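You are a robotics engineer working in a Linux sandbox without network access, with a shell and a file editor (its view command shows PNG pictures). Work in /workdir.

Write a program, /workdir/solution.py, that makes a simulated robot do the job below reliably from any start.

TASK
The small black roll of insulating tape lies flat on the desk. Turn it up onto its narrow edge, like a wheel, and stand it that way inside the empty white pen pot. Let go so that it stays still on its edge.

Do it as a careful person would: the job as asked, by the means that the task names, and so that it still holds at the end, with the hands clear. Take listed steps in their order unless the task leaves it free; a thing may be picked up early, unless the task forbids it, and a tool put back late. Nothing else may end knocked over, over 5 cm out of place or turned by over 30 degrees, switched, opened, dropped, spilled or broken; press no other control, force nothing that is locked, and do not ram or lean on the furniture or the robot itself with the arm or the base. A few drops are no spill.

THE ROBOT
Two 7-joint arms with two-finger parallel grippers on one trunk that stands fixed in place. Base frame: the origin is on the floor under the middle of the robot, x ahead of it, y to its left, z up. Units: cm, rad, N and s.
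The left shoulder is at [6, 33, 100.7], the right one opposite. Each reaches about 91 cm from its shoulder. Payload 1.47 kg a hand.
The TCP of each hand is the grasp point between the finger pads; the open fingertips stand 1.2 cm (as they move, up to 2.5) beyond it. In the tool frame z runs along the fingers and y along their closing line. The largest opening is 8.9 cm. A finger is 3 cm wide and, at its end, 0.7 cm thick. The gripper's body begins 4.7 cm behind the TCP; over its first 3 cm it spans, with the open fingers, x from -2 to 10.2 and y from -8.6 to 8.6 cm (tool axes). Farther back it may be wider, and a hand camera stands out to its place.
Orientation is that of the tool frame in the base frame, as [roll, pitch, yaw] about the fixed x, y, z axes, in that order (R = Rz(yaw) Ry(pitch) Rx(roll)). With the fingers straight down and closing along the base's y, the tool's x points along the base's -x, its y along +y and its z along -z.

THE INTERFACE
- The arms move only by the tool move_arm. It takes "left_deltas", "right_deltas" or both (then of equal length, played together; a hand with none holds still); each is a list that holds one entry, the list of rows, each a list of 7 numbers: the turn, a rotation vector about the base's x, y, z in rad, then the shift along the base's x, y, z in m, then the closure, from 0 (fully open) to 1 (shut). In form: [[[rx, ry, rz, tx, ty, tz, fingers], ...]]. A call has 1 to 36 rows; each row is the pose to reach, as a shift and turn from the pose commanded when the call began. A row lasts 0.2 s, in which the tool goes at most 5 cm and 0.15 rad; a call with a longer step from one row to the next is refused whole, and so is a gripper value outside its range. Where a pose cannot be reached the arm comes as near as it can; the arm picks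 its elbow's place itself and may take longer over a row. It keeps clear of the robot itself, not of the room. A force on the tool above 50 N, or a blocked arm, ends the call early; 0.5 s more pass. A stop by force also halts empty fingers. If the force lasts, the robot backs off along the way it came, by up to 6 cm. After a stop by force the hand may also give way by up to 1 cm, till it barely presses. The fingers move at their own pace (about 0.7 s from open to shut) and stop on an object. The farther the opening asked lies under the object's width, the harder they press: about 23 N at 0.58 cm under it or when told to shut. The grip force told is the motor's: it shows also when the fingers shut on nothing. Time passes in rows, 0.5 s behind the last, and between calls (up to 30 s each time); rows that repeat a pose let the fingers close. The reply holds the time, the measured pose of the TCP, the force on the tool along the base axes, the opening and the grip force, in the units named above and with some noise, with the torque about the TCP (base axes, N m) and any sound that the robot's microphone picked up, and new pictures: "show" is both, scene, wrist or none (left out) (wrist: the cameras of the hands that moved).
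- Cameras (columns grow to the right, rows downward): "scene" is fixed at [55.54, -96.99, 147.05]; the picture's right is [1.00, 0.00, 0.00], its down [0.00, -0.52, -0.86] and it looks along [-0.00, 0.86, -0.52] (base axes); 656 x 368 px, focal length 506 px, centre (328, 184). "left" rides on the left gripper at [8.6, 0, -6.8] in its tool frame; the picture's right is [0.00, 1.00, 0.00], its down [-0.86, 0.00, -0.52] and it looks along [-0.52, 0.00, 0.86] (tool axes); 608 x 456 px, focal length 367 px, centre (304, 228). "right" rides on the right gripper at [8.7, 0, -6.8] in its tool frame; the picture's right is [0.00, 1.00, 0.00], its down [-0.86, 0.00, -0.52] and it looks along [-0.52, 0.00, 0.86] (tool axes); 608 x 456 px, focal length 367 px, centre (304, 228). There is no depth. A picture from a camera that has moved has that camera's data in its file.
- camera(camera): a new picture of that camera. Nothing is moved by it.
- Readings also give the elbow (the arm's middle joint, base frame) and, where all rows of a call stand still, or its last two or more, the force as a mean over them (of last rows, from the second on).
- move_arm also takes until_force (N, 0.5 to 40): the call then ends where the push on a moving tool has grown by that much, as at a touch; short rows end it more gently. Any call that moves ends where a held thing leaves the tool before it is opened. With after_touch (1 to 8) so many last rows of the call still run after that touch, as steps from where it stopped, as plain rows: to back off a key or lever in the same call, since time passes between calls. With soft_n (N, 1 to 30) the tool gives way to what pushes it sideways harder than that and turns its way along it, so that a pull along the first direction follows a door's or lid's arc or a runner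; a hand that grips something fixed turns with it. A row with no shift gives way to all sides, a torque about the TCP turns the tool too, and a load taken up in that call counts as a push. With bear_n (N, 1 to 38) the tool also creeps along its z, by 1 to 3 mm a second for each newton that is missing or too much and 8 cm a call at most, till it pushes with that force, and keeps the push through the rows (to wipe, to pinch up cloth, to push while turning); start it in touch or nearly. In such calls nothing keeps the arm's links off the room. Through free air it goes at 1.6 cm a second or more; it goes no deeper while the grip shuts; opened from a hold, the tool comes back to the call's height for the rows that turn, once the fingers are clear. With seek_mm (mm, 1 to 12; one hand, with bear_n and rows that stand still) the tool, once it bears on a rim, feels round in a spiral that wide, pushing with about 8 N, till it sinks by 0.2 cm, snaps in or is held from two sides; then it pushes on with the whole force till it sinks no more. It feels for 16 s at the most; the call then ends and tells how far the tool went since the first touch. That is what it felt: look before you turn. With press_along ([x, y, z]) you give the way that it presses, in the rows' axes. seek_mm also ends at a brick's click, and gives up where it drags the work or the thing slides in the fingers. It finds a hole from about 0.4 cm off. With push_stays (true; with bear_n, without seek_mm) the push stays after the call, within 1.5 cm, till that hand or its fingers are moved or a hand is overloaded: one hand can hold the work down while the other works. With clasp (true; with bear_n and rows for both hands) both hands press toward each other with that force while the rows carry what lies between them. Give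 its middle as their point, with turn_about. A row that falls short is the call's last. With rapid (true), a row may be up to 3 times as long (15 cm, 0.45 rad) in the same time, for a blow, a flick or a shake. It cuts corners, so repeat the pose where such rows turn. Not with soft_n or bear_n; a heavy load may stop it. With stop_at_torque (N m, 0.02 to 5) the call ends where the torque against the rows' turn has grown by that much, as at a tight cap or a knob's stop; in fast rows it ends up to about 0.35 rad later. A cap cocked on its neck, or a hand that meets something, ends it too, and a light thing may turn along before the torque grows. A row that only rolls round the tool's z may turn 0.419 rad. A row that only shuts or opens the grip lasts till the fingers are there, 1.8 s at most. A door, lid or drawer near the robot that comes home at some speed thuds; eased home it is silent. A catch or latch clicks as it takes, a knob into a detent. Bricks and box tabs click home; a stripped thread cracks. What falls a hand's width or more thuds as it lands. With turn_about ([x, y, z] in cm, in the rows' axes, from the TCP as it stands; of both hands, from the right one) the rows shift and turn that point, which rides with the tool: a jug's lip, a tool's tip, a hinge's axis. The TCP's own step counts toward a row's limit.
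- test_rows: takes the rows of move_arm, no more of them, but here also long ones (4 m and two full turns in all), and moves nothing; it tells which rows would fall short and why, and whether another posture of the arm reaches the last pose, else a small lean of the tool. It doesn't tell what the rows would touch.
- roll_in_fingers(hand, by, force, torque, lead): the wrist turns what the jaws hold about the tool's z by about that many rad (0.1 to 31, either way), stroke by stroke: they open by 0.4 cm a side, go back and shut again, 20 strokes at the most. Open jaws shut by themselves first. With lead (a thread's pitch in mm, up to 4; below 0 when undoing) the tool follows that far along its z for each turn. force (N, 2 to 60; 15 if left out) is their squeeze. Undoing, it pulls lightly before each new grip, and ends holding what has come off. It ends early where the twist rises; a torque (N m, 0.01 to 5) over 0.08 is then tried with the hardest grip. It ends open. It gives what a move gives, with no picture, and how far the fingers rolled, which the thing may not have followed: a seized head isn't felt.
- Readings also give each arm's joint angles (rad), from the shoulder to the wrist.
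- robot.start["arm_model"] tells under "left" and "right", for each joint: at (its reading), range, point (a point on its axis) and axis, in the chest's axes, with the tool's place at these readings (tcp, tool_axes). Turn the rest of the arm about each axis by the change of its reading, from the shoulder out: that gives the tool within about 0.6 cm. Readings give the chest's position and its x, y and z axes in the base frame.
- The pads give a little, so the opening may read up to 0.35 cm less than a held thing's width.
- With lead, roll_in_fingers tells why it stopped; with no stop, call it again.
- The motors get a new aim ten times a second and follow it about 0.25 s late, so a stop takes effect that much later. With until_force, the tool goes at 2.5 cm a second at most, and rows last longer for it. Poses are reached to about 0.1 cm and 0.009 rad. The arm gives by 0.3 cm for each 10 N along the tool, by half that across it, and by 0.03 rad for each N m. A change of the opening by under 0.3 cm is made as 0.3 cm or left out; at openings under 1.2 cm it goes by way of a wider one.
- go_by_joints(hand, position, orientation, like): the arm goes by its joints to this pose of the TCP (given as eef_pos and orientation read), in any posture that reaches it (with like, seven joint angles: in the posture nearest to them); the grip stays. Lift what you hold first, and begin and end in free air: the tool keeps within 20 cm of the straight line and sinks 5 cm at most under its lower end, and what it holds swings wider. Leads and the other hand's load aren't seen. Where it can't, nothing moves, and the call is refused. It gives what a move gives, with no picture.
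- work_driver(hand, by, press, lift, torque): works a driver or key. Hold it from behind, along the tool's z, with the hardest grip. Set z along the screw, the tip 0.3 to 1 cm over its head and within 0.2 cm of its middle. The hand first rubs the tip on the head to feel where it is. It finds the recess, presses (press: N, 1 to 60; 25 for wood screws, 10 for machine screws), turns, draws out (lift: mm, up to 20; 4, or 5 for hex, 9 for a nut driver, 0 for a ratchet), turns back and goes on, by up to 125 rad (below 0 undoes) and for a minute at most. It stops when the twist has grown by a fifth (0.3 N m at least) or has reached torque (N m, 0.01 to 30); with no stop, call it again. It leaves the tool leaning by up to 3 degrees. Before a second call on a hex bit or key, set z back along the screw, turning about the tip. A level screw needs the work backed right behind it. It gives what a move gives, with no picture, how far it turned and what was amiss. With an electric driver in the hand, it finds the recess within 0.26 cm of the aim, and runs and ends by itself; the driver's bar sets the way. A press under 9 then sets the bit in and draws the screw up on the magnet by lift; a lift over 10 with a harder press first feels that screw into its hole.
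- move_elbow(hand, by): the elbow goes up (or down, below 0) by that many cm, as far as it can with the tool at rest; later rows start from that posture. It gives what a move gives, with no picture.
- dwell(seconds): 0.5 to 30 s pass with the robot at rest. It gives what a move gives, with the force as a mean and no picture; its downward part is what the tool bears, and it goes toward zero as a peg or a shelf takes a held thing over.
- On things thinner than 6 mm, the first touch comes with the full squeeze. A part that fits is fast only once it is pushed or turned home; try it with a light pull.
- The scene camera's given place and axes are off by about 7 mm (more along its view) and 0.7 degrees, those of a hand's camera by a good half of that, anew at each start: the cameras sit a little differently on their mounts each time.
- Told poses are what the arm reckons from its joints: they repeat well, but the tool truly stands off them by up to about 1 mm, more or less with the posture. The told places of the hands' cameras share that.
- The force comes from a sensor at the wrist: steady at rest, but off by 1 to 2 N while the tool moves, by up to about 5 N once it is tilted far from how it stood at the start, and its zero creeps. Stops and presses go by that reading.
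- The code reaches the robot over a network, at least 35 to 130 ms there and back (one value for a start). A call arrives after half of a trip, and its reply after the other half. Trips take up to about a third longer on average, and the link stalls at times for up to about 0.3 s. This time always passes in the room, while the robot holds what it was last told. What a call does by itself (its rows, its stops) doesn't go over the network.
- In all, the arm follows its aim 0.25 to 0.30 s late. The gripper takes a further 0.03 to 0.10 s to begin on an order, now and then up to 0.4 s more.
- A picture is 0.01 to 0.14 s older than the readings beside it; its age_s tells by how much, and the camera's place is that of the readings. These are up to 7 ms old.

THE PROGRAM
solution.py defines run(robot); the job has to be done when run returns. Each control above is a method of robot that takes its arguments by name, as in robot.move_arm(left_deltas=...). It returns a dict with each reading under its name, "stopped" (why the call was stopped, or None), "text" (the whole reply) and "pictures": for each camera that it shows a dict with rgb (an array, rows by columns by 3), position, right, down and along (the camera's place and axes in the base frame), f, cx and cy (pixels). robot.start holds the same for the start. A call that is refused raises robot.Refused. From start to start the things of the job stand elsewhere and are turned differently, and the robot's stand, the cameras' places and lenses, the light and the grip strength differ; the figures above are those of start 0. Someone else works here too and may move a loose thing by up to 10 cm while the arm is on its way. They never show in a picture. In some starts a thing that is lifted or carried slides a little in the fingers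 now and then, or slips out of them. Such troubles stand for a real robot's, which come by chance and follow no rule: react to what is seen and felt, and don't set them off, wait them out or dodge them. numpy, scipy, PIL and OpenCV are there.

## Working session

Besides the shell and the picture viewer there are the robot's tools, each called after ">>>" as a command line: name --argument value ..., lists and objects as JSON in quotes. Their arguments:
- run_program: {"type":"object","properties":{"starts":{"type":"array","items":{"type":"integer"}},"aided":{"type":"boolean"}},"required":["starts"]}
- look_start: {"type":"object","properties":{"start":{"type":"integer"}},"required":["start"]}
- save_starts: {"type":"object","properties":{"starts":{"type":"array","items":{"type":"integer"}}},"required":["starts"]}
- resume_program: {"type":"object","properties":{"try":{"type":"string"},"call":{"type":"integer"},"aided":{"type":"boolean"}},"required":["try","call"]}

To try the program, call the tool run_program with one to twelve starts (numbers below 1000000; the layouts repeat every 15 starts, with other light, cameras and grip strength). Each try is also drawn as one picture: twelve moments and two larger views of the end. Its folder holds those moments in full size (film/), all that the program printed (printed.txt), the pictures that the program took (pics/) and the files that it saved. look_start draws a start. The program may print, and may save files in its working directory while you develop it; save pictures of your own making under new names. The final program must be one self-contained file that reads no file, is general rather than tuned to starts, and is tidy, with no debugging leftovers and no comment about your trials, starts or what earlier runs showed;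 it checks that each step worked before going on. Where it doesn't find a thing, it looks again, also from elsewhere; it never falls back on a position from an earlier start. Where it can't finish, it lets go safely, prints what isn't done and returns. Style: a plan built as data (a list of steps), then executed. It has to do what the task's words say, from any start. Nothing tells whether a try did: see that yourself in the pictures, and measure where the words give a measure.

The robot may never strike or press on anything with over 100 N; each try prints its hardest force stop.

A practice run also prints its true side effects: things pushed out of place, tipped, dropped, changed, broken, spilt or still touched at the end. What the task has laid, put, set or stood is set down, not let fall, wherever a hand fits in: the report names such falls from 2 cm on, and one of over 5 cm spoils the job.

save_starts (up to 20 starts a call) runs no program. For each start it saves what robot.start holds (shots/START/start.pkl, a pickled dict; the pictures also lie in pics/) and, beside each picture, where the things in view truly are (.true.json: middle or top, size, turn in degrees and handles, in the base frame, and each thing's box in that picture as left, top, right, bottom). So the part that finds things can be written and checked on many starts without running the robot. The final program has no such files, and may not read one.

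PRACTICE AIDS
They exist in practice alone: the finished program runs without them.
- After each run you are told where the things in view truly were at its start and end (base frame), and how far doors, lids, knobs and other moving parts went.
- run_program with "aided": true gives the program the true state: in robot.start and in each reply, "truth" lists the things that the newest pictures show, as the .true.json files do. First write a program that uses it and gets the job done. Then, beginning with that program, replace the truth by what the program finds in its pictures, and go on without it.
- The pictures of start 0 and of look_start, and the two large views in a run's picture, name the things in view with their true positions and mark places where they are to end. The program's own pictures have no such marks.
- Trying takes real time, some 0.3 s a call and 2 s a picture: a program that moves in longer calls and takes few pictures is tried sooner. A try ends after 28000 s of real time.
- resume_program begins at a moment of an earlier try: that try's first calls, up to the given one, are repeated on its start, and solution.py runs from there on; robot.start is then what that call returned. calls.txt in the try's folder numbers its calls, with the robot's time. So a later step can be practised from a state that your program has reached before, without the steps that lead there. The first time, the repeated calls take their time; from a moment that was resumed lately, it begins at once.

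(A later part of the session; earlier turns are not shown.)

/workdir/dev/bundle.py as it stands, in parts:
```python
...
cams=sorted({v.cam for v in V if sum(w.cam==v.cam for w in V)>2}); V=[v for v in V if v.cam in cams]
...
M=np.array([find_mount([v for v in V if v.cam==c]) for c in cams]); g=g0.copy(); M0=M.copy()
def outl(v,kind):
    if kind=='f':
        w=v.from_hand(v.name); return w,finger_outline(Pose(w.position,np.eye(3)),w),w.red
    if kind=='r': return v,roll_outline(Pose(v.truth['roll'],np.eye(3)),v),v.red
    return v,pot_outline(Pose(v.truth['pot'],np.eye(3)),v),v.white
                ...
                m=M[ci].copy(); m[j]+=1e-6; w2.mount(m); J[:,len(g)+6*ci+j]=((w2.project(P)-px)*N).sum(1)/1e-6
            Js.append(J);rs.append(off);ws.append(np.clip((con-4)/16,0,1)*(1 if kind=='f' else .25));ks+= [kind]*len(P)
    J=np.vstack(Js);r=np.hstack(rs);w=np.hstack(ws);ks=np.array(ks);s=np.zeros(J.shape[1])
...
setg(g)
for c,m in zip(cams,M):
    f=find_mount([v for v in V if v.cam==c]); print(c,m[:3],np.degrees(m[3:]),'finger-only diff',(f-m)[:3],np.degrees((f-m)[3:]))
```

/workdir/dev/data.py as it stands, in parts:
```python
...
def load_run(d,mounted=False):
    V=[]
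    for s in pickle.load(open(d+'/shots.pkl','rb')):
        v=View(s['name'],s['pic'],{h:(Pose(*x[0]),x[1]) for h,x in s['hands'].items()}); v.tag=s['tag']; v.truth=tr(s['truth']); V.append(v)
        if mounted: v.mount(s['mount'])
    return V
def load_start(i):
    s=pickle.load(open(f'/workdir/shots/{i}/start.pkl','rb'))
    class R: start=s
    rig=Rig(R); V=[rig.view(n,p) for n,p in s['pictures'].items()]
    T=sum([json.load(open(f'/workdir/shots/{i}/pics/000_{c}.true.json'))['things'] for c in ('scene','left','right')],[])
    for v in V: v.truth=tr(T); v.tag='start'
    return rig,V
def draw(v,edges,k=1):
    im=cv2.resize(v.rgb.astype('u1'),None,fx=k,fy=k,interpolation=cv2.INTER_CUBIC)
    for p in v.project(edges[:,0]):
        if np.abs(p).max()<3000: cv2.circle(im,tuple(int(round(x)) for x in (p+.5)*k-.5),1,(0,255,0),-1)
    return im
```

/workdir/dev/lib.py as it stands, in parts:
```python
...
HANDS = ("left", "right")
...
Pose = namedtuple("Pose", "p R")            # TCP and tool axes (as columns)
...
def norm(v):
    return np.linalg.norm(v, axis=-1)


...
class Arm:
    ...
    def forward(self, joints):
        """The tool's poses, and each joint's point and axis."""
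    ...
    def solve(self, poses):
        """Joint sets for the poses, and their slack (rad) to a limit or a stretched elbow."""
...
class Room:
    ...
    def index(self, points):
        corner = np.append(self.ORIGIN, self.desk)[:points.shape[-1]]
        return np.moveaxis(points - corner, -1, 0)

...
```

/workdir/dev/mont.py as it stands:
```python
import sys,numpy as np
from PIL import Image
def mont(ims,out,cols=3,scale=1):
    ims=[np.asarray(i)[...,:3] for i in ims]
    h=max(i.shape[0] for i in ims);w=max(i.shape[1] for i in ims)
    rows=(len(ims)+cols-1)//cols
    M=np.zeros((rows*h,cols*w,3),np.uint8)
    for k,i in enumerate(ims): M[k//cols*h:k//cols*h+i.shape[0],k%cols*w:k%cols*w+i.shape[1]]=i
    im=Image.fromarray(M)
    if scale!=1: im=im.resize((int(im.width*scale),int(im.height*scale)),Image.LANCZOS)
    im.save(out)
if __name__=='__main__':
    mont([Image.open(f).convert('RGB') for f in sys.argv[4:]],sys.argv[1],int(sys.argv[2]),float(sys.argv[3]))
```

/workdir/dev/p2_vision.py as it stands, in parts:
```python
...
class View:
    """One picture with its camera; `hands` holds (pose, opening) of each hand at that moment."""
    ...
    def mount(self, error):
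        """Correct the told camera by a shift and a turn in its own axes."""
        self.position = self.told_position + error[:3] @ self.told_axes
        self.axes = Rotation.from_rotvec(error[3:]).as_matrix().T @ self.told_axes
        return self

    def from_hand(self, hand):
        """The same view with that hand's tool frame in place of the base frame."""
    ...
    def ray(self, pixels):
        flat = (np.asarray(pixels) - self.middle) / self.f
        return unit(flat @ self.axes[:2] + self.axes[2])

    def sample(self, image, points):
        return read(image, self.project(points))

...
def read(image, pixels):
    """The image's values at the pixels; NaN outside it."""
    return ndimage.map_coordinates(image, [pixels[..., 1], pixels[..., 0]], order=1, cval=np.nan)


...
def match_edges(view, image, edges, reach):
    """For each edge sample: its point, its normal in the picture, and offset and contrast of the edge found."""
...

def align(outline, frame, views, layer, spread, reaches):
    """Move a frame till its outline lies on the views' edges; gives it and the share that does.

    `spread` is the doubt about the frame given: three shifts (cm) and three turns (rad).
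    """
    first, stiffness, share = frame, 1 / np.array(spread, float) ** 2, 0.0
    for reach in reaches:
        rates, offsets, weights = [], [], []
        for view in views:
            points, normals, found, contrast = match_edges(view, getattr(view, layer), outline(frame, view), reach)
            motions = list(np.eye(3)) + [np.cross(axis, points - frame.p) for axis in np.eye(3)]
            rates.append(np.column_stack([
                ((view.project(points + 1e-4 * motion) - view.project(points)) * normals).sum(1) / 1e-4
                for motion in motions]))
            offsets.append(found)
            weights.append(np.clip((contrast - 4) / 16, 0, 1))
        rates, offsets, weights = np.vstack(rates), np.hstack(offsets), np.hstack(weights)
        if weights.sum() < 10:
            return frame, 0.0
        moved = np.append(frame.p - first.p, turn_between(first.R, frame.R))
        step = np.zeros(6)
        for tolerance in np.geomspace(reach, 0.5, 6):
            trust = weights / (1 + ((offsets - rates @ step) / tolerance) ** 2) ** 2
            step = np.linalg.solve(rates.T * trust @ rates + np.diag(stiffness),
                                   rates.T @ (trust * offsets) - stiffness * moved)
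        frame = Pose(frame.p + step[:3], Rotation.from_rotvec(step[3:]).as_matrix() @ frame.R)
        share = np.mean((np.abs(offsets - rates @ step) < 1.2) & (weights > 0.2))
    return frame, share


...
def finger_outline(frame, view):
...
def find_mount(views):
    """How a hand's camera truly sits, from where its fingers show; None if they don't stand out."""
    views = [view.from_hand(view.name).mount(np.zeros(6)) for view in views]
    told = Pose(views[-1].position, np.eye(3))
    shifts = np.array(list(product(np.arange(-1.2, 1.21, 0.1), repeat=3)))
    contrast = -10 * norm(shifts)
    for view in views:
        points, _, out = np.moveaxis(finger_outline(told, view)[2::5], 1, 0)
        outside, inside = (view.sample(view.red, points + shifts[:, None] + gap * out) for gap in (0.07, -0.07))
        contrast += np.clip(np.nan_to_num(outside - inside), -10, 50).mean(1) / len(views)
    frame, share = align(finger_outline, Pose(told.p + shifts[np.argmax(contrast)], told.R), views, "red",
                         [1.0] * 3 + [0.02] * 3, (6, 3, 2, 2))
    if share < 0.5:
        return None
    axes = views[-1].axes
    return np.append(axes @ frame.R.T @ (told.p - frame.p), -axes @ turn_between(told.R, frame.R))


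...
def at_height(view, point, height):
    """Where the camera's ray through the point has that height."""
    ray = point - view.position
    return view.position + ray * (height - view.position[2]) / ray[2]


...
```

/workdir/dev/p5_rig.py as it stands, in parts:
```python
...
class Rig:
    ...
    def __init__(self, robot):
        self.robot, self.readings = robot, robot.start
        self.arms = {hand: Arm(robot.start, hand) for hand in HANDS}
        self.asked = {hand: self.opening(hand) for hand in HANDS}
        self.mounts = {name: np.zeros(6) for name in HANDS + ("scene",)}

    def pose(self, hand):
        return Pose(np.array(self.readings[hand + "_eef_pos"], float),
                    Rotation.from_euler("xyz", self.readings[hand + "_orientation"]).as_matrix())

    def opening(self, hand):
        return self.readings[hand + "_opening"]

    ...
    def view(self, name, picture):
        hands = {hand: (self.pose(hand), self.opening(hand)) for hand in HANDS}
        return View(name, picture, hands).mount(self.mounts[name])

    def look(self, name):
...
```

```bash
cd /workdir/dev; sed -i 's/    if share < 0.5:\n        return None/XX/' p2_vision.py; python - <<'EOF'
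s=open('p2_vision.py').read()
s=s.replace('''    if share < 0.5:
        return None
    axes''','''    if share < 0.3:
        return None
    axes''')
open('p2_vision.py','w').write(s)
from data import *
ims=[]
for d,tag in (('../runs/006_start0','survey'),('../runs/006_start6','survey')):
    V=[v for v in load_run(d) if v.name=='left' and v.tag in('start','survey')]
    m=find_mount(V); print(m); w=V[-1].mount(m).from_hand('left'); ims.append(draw(w,finger_outline(Pose(w.position,np.eye(3)),w))[100:])
for i in (12,0):
    ims.append((255*(load_start(i)[1][0].rgb[:356,:608]/255)**.6).astype('u1'))
mont(ims,'../v.png',2)
EOF
python bundle.py
```

```text
[ 0.03 -0.    0.87 -0.   -0.01  0.01]
[-0.15  0.56  0.09  0.01  0.01 -0.  ]
{'f': 0.42, 'r': 0.52, 'p': 0.68}
{'f': 0.41, 'r': 0.43, 'p': 0.57}
{'f': 0.41, 'r': 0.43, 'p': 0.55}
{'f': 0.41, 'r': 0.43, 'p': 0.54}
{'f': 0.41, 'r': 0.43, 'p': 0.54}
{'padtip': -0.101, 'padx': -1.465, 'platex': 1.589, 'platey': 0.692, 'topz': -0.1, 'core': 2.053, 'rollr': 3.086, 'potr': 4.082, 'mouth': 3.79, 'band': 0.604, 'pady': 0.01, 'poth': 9.765}
(0, 'left') [-0.19 -0.19  0.47] [-0.07 -0.39  0.41] finger-only diff [-0.04 -0.05  0.01] [-0.49  0.21 -0.08]
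(0, 'right') [-0.08  0.25  0.24] [-0.02  0.17 -0.15] finger-only diff [ 0.06  0.4  -0.15] [ 2.15 -0.28  0.09]
(1, 'left') [0.25 0.11 0.55] [0.11 0.6  0.32] finger-only diff [ 0.28 -0.33  0.19] [-1.94 -1.33  0.23]
(1, 'right') [-0.23 -0.29 -0.07] [-0.2   0.36  0.19] finger-only diff [ 0.06 -0.04  0.01] [-0.11 -0.28  0.07]
(2, 'left') [ 0.23 -0.19  0.21] [-0.33  0.19  0.09] finger-only diff [-0.08  0.01 -0.05] [0.18 0.31 0.04]
(2, 'right') [ 0.34 -0.1   0.1 ] [-0.19 -0.27 -0.3 ] finger-only diff [-0.17  0.01  0.05] [-0.06  0.68 -0.15]
(3, 'right') [0.32 0.53 0.23] [ 0.51 -0.43 -0.15] finger-only diff [ 0.04  0.1  -0.05] [ 0.4  -0.09  0.07]
(4, 'left') [ 0.45 -0.07  0.11] [-0.01  0.22 -0.34] finger-only diff [0.03 0.07 0.02] [ 0.16 -0.14  0.05]
(5, 'right') [ 0.26  0.01 -0.98] [-0.01 -0.35  0.16] finger-only diff [ 0.06  0.02 -0.  ] [ 0.16 -0.18  0.16]
```

View /workdir/v.png

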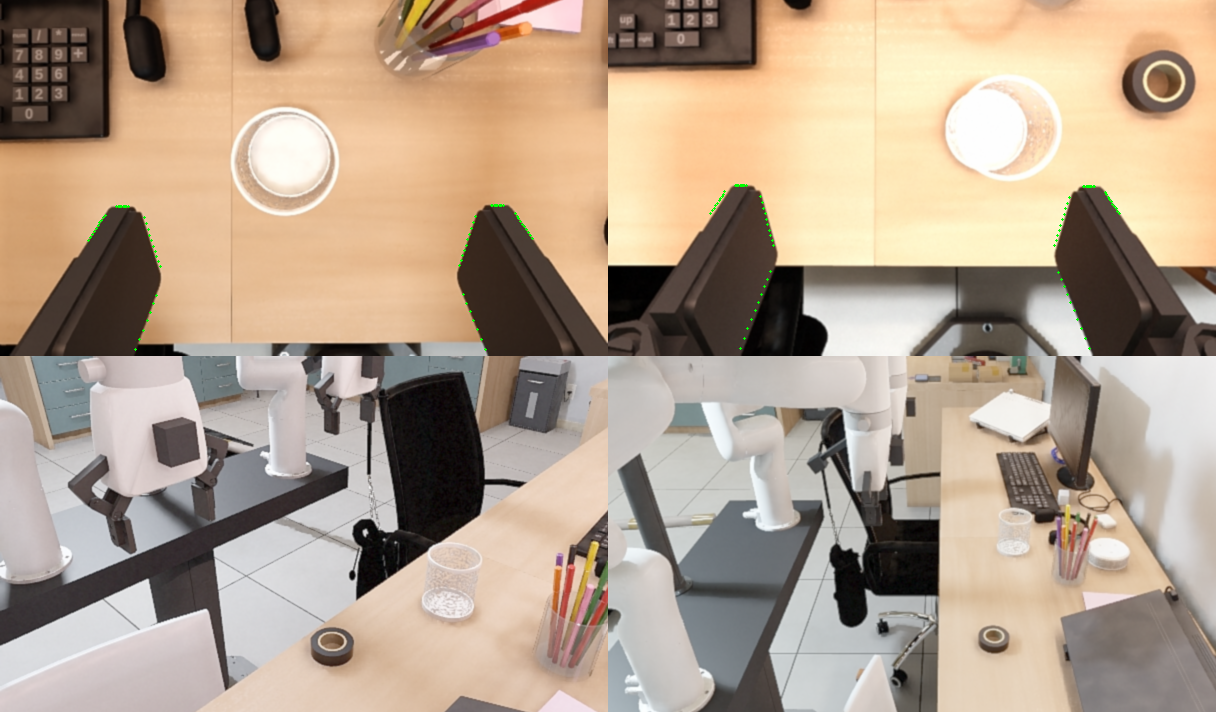

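```bash
cd /workdir/dev; cat >> bundle.py <<'EOF'
for v in V:
    if v.cam not in [(0,'right'),(1,'left'),(2,'right')]: continue
    v.mount(M[cams.index(v.cam)]); w,E,im=outl(v,'f'); P,N,off,con=match_edges(w,im,E,4)
    off=np.where(con>20,off,np.nan).reshape(8,2,5)
    import warnings; warnings.simplefilter('ignore')
    print(v.cam,v.hands[v.name][1],' | '.join('%4.1f %4.1f'%tuple(x) for x in np.nanmedian(off,2)))
EOF
python bundle.py | tail -23; python - <<'EOF'
from data import *
a=load_start(12)[1][0]; b=load_start(0)[1][0]
for pa,pb in (((382,35),(214,80)),((208,254),(270,300)),((462,17),(232,45))):
    A=np.zeros((3,3));B=np.zeros(3)
    for v,p,o in ((a,pa,(5,5,0)),(b,pb,(0,0,0))):
        r=v.ray(p);M=np.eye(3)-np.outer(r,r);A+=M;B+=M@(v.position-o)
    print(np.linalg.solve(A,B))
rig,_=load_start(3); print(rig.arms['left'].forward(np.array([[-0.8, 1.2, 1.2, 1.6, 0.2, 0.8, -1.7]]))[1][0,3:5])
print(at_height(b,b.position+b.ray((331,300)),76))
EOF
```

```text
(2, 'right') [ 0.34 -0.1   0.1 ] [-0.19 -0.27 -0.3 ] finger-only diff [-0.17  0.01  0.05] [-0.06  0.68 -0.15]
(3, 'right') [0.32 0.53 0.23] [ 0.51 -0.43 -0.15] finger-only diff [ 0.04  0.1  -0.05] [ 0.4  -0.09  0.07]
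(4, 'left') [ 0.45 -0.07  0.11] [-0.01  0.22 -0.34] finger-only diff [0.03 0.07 0.02] [ 0.16 -0.14  0.05]
(5, 'right') [ 0.26  0.01 -0.98] [-0.01 -0.35  0.16] finger-only diff [ 0.06  0.02 -0.  ] [ 0.16 -0.18  0.16]
(0, 'right') 8.89 -0.8 -0.7 | -1.0 -0.8 |  1.2  1.1 |  3.0  3.0 |  3.3  nan |  nan  nan |  nan  nan |  3.7  3.7
(0, 'right') 6.19  0.4  0.4 |  0.5  0.5 | -0.8 -1.0 | -0.0 -0.0 | -0.5 -0.2 |  0.0  0.1 |  nan  nan |  nan  nan
(0, 'right') 8.89 -1.2 -1.0 | -1.3 -1.0 |  1.1  1.0 |  0.1  0.3 |  nan  1.2 |  nan  nan | -0.6 -0.6 |  0.4  0.4
(0, 'right') 8.89  0.2  0.4 |  0.5  0.4 | -0.5 -0.6 | -0.3 -0.1 | -0.2 -0.2 | -0.3 -0.3 |  nan  nan |  nan  nan
(0, 'right') 7.8 -0.1  0.1 |  0.0 -0.0 | -0.1 -0.2 |  0.1  0.1 |  0.5  0.5 |  nan  nan | -0.5 -0.5 | -0.1 -0.1
(0, 'right') 2.03 -0.1  0.0 |  0.2  0.2 | -0.4 -0.5 | -1.0 -0.9 | -0.5 -0.5 | -4.5 -0.4 |  0.3  0.3 | -1.3 -0.9
(1, 'left') 8.88 -0.5 -0.4 | -0.4 -0.5 |  0.4  0.5 |  0.0  0.0 |  0.6  0.5 |  4.0  2.4 | -0.5 -0.7 | -0.3 -0.1
(1, 'left') 6.2 -0.3  0.0 |  0.1 -0.1 |  0.1  0.3 |  0.3  0.2 |  0.3  0.4 | -0.1  0.1 | -0.2 -0.3 |  0.9  0.9
(1, 'left') 8.88 -1.1 -1.2 | -0.1  1.4 |  0.2  0.4 | -0.8 -0.8 | -0.0 -0.3 |  2.0 -0.2 | -0.1 -0.1 | -0.4 -0.4
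(1, 'left') 8.88  0.3  0.5 |  1.0  0.9 | -1.1 -1.0 | -0.6 -0.5 |  nan -1.0 | -1.1 -0.9 |  0.7  0.5 | -0.4 -0.3
(1, 'left') 8.88  0.1  0.3 |  nan  nan | -0.9 -0.7 | -0.4 -0.4 | -0.4 -0.4 | -0.9 -0.9 |  0.4  0.3 |  0.1  0.1
(1, 'left') 7.79 -0.6 -0.4 | -0.5 -0.6 |  0.4  0.4 |  0.4  0.4 |  0.7  0.7 |  0.5  0.5 | -0.7 -0.7 |  0.5  0.5
(1, 'left') 2.05  nan  0.5 |  0.9  0.7 | -0.9 -0.9 |  0.6  0.8 |  nan  nan | -0.6 -0.3 |  nan  nan |  0.9  1.0
(2, 'right') 8.88 -0.1 -0.1 | -0.1 -0.1 |  0.4  0.5 | -1.2  nan |  2.2  3.9 |  3.1  4.5 |  nan  nan | -1.2  nan
(2, 'right') 6.21  0.1  0.3 |  0.5  0.4 | -0.7 -0.6 | -0.9 -1.0 | -0.4 -0.2 |  0.1  0.1 |  nan  0.2 |  nan  nan
(2, 'right') 8.88  0.6  0.6 |  0.6  0.8 | -0.2 -0.5 |  0.2  0.2 | -1.4 -1.5 |  nan -1.3 |  1.9  1.8 |  0.0  0.1
(2, 'right') 8.88 -1.3 -1.1 | -0.6 -0.6 |  0.4  0.4 | -0.8 -0.7 |  0.1  0.7 |  0.8  0.7 |  nan  nan |  nan  nan
(2, 'right') 7.81  0.2  0.1 | -0.2 -0.1 |  0.5  0.3 |  0.9  0.9 |  nan  0.5 |  nan  nan |  0.3  0.2 |  0.7  0.6
(2, 'right') 2.03  nan -0.9 | -4.0  nan |  nan  nan |  3.0  4.2 |  nan -2.2 |  nan  1.6 |  2.4  2.2 |  0.6  0.6
[23.63 36.47 98.64]
[ 44.97 -30.66  82.82]
[21.41 77.99 96.26]
[[ 29.01  49.66 109.53]
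 [ 59.58  35.03 100.34]]
[ 55.91 -23.9   76.  ]
```

```bash
cd /workdir/dev; python - <<'EOF'
s=open('p2_vision.py').read()
s=s.replace('''def align(outline, frame, views, layer, spread, reaches):
    """Move a frame till its outline lies on the views' edges; gives it and the share that does.

    `spread` is the doubt about the frame given: three shifts (cm) and three turns (rad).
''','''def best_shift(outline, frame, views, limit, step):
    """The frame, shifted to where its outline best parts dark from bright."""
    shifts = np.array(list(product(np.arange(-limit, limit + step / 2, step), repeat=3)))
    contrast = -5 * norm(shifts)
    for view in views:
        edges = outline(frame, view)
        if len(edges):
            points, _, out = np.moveaxis(edges[::1 + len(edges) // 28], 1, 0)
            bright, dark = (view.sample(view.red, points + shifts[:, None] + gap * step * out) for gap in (0.7, -0.7))
            contrast += np.clip(np.nan_to_num(bright - dark), -10, 50).mean(1) / len(views)
    return Pose(frame.p + shifts[np.argmax(contrast)], frame.R)


def align(outline, frame, views, layer, spread, reaches, faint=4):
    """Move a frame till its outline lies on the views' edges; gives it and the share that does.

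    `spread` is the doubt about the frame given: three shifts (cm) and three turns (rad).
    Each round looks for edges within its reach (px) whose contrast is above `faint`.
''')
s=s.replace('np.clip((contrast - 4) / 16, 0, 1)','np.clip((contrast - faint) / 16, 0, 1)')
i=s.index('    shifts = np.array(list(product(np.arange(-1.2'); j=s.index('    if share < 0.3:')
s=s[:i]+'''    frame, share = align(finger_outline, best_shift(finger_outline, told, views, 1.4, 0.1), views, "red",
                         [1.0] * 3 + [0.006] * 3, (6, 3, 2, 2), faint=35)
'''+s[j:]
open('p2_vision.py','w').write(s)

s=open('p5_rig.py').read()
s=s.replace('''        self.mounts = {name: np.zeros(6) for name in HANDS + ("scene",)}
''','''        self.mounts = {name: np.zeros(6) for name in HANDS + ("scene",)}
        self.tool_in_camera = {}
        for hand in HANDS:
            view, tool = View(hand, robot.start["pictures"][hand], {}), self.pose(hand)
            self.tool_in_camera[hand] = Pose(view.axes @ (tool.p - view.position), view.axes @ tool.R)
''')
s=s.replace('''        hands = {hand: (self.pose(hand), self.opening(hand)) for hand in HANDS}
        return View(name, picture, hands).mount(self.mounts[name])
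''','''        view = View(name, picture, {hand: (self.pose(hand), self.opening(hand)) for hand in HANDS})
        if name in HANDS:
            p, R = self.tool_in_camera[name]
            view.hands[name] = (Pose(view.position + p @ view.axes, view.axes.T @ R), self.opening(name))
        return view.mount(self.mounts[name])
''')
open('p5_rig.py','w').write(s)
s=open('data.py').read()
s=s.replace('''        if mounted:''','''        if v.name in HANDS:
            t=v.hands[v.name][0]; p,R=tic.setdefault(v.name,(v.axes@(t.p-v.position),v.axes@t.R))
            v.hands[v.name]=(Pose(v.position+p@v.axes,v.axes.T@R),v.hands[v.name][1])
        if mounted:''').replace("    V=[]\n","    V=[]; tic={}\n")
open('data.py','w').write(s)
s=open('bundle.py').read()
s=s.replace("np.clip((con-4)/16,0,1)*","np.clip((con-(35 if kind=='f' else 4))/16,0,1)*")
s=s[:s.index("for c,m in zip(cams,M):")]+'''def at(m,X): return m[:3]+Rotation.from_rotvec(m[3:]).as_matrix()@X
for c,m in zip(cams,M):
    vs=[v for v in V if v.cam==c]; f=find_mount(vs); print(c,'diff at 12, 20 cm',at(f,[0,2,12])-at(m,[0,2,12]),at(f,[0,0,20])-at(m,[0,0,20]),np.degrees((f-m)[3:]),[None if (x:=find_mount([v])) is None else round(float(norm(at(x,[0,0,20])-at(m,[0,0,20]))),2) for v in vs])
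'''
open('bundle.py','w').write(s)
EOF
python bundle.py
```

```text
{'f': 0.18, 'r': 0.41, 'p': 0.56}
{'f': 0.17, 'r': 0.41, 'p': 0.54}
{'f': 0.17, 'r': 0.41, 'p': 0.53}
{'f': 0.17, 'r': 0.41, 'p': 0.52}
{'f': 0.17, 'r': 0.41, 'p': 0.52}
{'padtip': -0.121, 'padx': -1.453, 'platex': 1.595, 'platey': 0.69, 'topz': -0.104, 'core': 2.051, 'rollr': 3.086, 'potr': 4.085, 'mouth': 3.793, 'band': 0.612, 'pady': 0.005, 'poth': 9.759}
(0, 'left') diff at 12, 20 cm [0.   0.   0.01] [0.07 0.02 0.02] [-0.09  0.51 -0.1 ] [0.1, 0.07, 0.07, 0.06, 0.07, 0.07, 0.08, 0.09]
(0, 'right') diff at 12, 20 cm [ 0.   -0.   -0.01] [-0.03  0.01 -0.  ] [-0.05 -0.2   0.04] [0.15, 0.03, 0.03, 0.03, 0.04, 0.07]
(1, 'left') diff at 12, 20 cm [-0.    0.01  0.01] [-0.04  0.03  0.02] [-0.16 -0.3   0.04] [0.06, 0.06, 0.06, 0.06, 0.06, 0.06, 0.13]
(1, 'right') diff at 12, 20 cm [ 0.   -0.01 -0.02] [-0.02 -0.06 -0.03] [ 0.32 -0.15  0.03] [0.05, 0.08, 0.06, 0.06, 0.07, None]
(2, 'left') diff at 12, 20 cm [ 0. -0. -0.] [ 0.02 -0.01 -0.01] [0.07 0.11 0.01] [0.13, 0.08, 0.05, 0.04, 0.04, 0.05, 0.06, 0.07]
(2, 'right') diff at 12, 20 cm [0.   0.   0.01] [-0.    0.01  0.01] [-0.03 -0.04  0.01] [None, 0.05, 0.04, 0.03, 0.04, None]
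(3, 'right') diff at 12, 20 cm [0.   0.02 0.01] [0.03 0.08 0.02] [-0.45  0.21 -0.01] [0.1, 0.1, 0.11]
(4, 'left') diff at 12, 20 cm [ 0.  0. -0.] [-0.02  0.   -0.  ] [ 0.   -0.16  0.04] [0.04, 0.02, 0.03]
(5, 'right') diff at 12, 20 cm [-0.  0.  0.] [ 0. -0.  0.] [ 0.03  0.05 -0.01] [0.02, 0.01, 0.01]
```

```bash
cd /workdir; ls dev; wc -l dev/*.py; cat dev/p0_head.py dev/p1_geom.py
```

```text
aided_main.py
bundle.py
cal_main.py
chair.py
data.py
dbg.py
explib.py
lib.py
mont.py
p0_head.py
p1_geom.py
p2_vision.py
p3_room.py
p4_plan.py
p5_rig.py
rect.py
sh.py
t_cal.py
t_start.py
   59 dev/aided_main.py
   46 dev/bundle.py
   22 dev/cal_main.py
   12 dev/chair.py
   34 dev/data.py
   29 dev/dbg.py
   62 dev/explib.py
  793 dev/lib.py
   13 dev/mont.py
   43 dev/p0_head.py
  125 dev/p1_geom.py
  324 dev/p2_vision.py
   72 dev/p3_room.py
  116 dev/p4_plan.py
  113 dev/p5_rig.py
   18 dev/rect.py
    9 dev/sh.py
   18 dev/t_cal.py
    9 dev/t_start.py
 1917 total
"""Stand the roll of insulating tape on its edge inside the empty white pen pot.

One hand takes the flat roll across its diameter and tips it toward the other
hand, which takes it by its flat faces near the rim, lowers it to the floor of
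the pot and lets go.  Lengths are in cm, in the base frame unless said otherwise.
"""
from collections import namedtuple
from copy import copy
from itertools import product

import cv2
import numpy as np
from scipy import ndimage
from scipy.spatial.transform import Rotation, Slerp

ROLL_RADIUS, ROLL_WIDTH = 3.1, 1.9
CORE_RADIUS, HOLE_RADIUS = 2.03, 1.7
POT_RADIUS, POT_MOUTH, POT_HEIGHT, POT_FLOOR, POT_BAND = 4.0, 3.7, 9.8, 0.4, 0.7

FULL_OPENING = 8.9
PICK_OPENING = 7.8       # round the roll's diameter
FACE_OPENING = 3.4       # round the roll's flat faces
RELEASE_OPENING = 2.6    # as far as the fingers open inside the pot
NECK = 2.15              # how far the TCP may sink under the rim before the knuckles near it
GRIP_RESERVE = 0.15      # the roll meets the pot's floor this much before that depth

HANDS = ("left", "right")
SIDE = {"left": 1.0, "right": -1.0}
OTHER = {"left": "right", "right": "left"}
UP = np.array([0.0, 0.0, 1.0])

Pose = namedtuple("Pose", "p R")            # TCP and tool axes (as columns)
Roll = namedtuple("Roll", "centre axis")


class Setback(Exception):
    """A step did not work; `resume` names the step to go on from, if not the usual one."""

    def __init__(self, reason, resume=None):
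        super().__init__(reason)
        self.resume = resume


# ---------------------------------------------------------------- geometry

def norm(v):
    return np.linalg.norm(v, axis=-1)


def unit(v):
    return v / np.maximum(norm(v), 1e-9)[..., None]


def turn(axis, degrees):
    return Rotation.from_rotvec(np.radians(degrees) * np.asarray(axis, float)).as_matrix()


def turn_between(start, end):
    return Rotation.from_matrix(end @ np.swapaxes(start, -1, -2)).as_rotvec()


def leaning(heading, lean):
    """Tool axes with the camera toward `heading` and the fingers swung `lean` degrees that way."""
    return turn(UP, heading) @ turn([0, 1, 0], -lean) @ np.diag([1.0, -1.0, -1.0])


def raised(pose, by):
    return Pose(pose.p + by * UP, pose.R)


def backed(pose, by):
    return Pose(pose.p - by * pose.R[..., 2], pose.R)


def stacked(poses):
    return Pose(np.array([pose.p for pose in poses]), np.array([pose.R for pose in poses]))


def to_base(pose, roll):
    return Roll(pose.p + pose.R @ roll.centre, pose.R @ roll.axis)


def to_tool(pose, roll):
    return Roll(pose.R.T @ (roll.centre - pose.p), pose.R.T @ roll.axis)


def spokes(axis, count):
    """Unit vectors spread evenly round an axis."""
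    first = unit(np.cross(axis, np.eye(3)[np.argmin(np.abs(axis))]))
    angles = np.linspace(0, 2 * np.pi, count, endpoint=False)[:, None]
    return np.cos(angles) * first + np.sin(angles) * np.cross(axis, first)


def fingertip(opening):
    """How far the fingertips stand beyond the TCP; the fingers swing on links of 5.5 cm."""
    return np.sqrt(5.5 ** 2 - (opening / 2 - 0.9) ** 2) - 3.0


def hand_boxes(opening):
    """The hand as boxes (x, y and z spans in the tool frame); the first two are the fingers."""
    pad, tip = opening / 2, fingertip(opening)
    knuckle_y, knuckle_z = 5.5 + 0.38 * opening, -3.6 - 0.32 * opening
    paired = [((-1.6, 1.6), (pad, pad + 1.3), (tip - 4.0, tip)),
              ((-1.5, 1.5), (pad, pad + 2.0), (-4.7, tip - 3.7)),
              ((-0.7, 0.7), (pad + 1.5, pad + 3.3), (-6.0, tip - 5.0)),
              ((-0.7, 0.7), (4.0, knuckle_y), (knuckle_z - 2.2, knuckle_z + 1.0))]
    boxes = [(x, (side * y[0], side * y[1]), z) for x, y, z in paired for side in (1, -1)]
    return boxes + [((-2.8, 2.8), (-5.3, 5.3), (-10.0, -4.7)),
                    ((-3.7, 3.7), (-5.0, 5.0), (-18.0, -10.0)),
                    ((-5.9, -3.5), (-1.6, 1.6), (-12.0, -7.7)),
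                    ((3.0, 7.5), (-0.8, 0.8), (-12.5, -8.5)),
                    ((7.0, 11.5), (-1.8, 1.8), (-10.2, -5.8))]


def box_points(boxes, spacing=2.0):
    """Points spread through the boxes, corners included."""
    def along(span):
        return np.linspace(*span, int(np.ceil(abs(span[1] - span[0]) / spacing)) + 1)
    return np.array([point for box in boxes for point in product(*map(along, box))])


class Arm:
    """Kinematics of one arm, for many joint sets at once, in postures with the elbow up."""

    def __init__(self, start, hand):
        model = start["arm_model"][hand]
        chest, origin = np.array(start["chest axes"]).T, np.array(start["chest position"])
        self.at, self.limits = np.array(model["at"]), np.array(model["range"])
        self.points = np.array(model["point"]) @ chest.T + origin
        self.axes = unit(np.array(model["axis"]) @ chest.T)
        self.tool = Pose(chest @ model["tcp"] + origin,
                         Rotation.from_matrix(chest @ np.array(model["tool_axes"]).T).as_matrix())
        self.shoulder = self.points[0]

    def forward(self, joints):
        """The tool's poses, and each joint's point and axis."""
        R, shift = np.tile(np.eye(3), (len(joints), 1, 1)), np.zeros((len(joints), 3))
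        points, axes = [], []
        for j in range(7):
            points.append(R @ self.points[j] + shift)
            axes.append(R @ self.axes[j])
            R = R @ Rotation.from_rotvec(np.outer(joints[:, j] - self.at[j], self.axes[j])).as_matrix()
            shift = points[j] - R @ self.points[j]
        return Pose(R @ self.tool.p + shift, R @ self.tool.R), np.stack(points, 1), np.stack(axes, 1)

    def solve(self, poses):
        """Joint sets for the poses, and their slack (rad) to a limit or a stretched elbow."""
        p, R = poses.p.reshape(-1, 3), poses.R.reshape(-1, 3, 3)
        joints = np.tile([0.0, 0.4, 0.0, 1.6, 0.0, 1.1, 0.0], (len(p), 1))
        wrist = p - 25 * R[:, :, 2] - self.shoulder
        joints[:, 0] = np.arctan2(wrist[:, 1], wrist[:, 0]) * self.axes[0, 2]
        rest = np.swapaxes(self.forward(joints)[0].R, 1, 2) @ R
        joints[:, 6] = (np.arctan2(rest[:, 1, 0] - rest[:, 0, 1], rest[:, 0, 0] + rest[:, 1, 1])
                        * np.sign(self.axes[6] @ self.tool.R[:, 2]))
        for _ in range(25):
            tool, points, axes = self.forward(joints)
            error = np.hstack([(p - tool.p) / 30, turn_between(tool.R, R)])
            rates = np.concatenate([np.cross(axes, tool.p[:, None] - points) / 30, axes], 2)
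            rates[:, 2] = 0
            normal = np.swapaxes(rates, 1, 2) @ rates + 1e-3 * np.eye(6)
            step = (rates @ np.linalg.solve(normal, error[..., None]))[..., 0]
            joints += step * np.minimum(1, 0.3 / (np.abs(step).max(1, keepdims=True) + 1e-9))
        joints[:, 6] = (joints[:, 6] + np.pi) % (2 * np.pi) - np.pi
        slack = np.minimum(joints - self.limits[:, 0], self.limits[:, 1] - joints).min(1)
        slack = np.minimum.reduce([slack, joints[:, 3] - 0.65, joints[:, 5] - 0.05])
        return joints, np.where(norm(error) < 2e-3, slack, -1.0)
```

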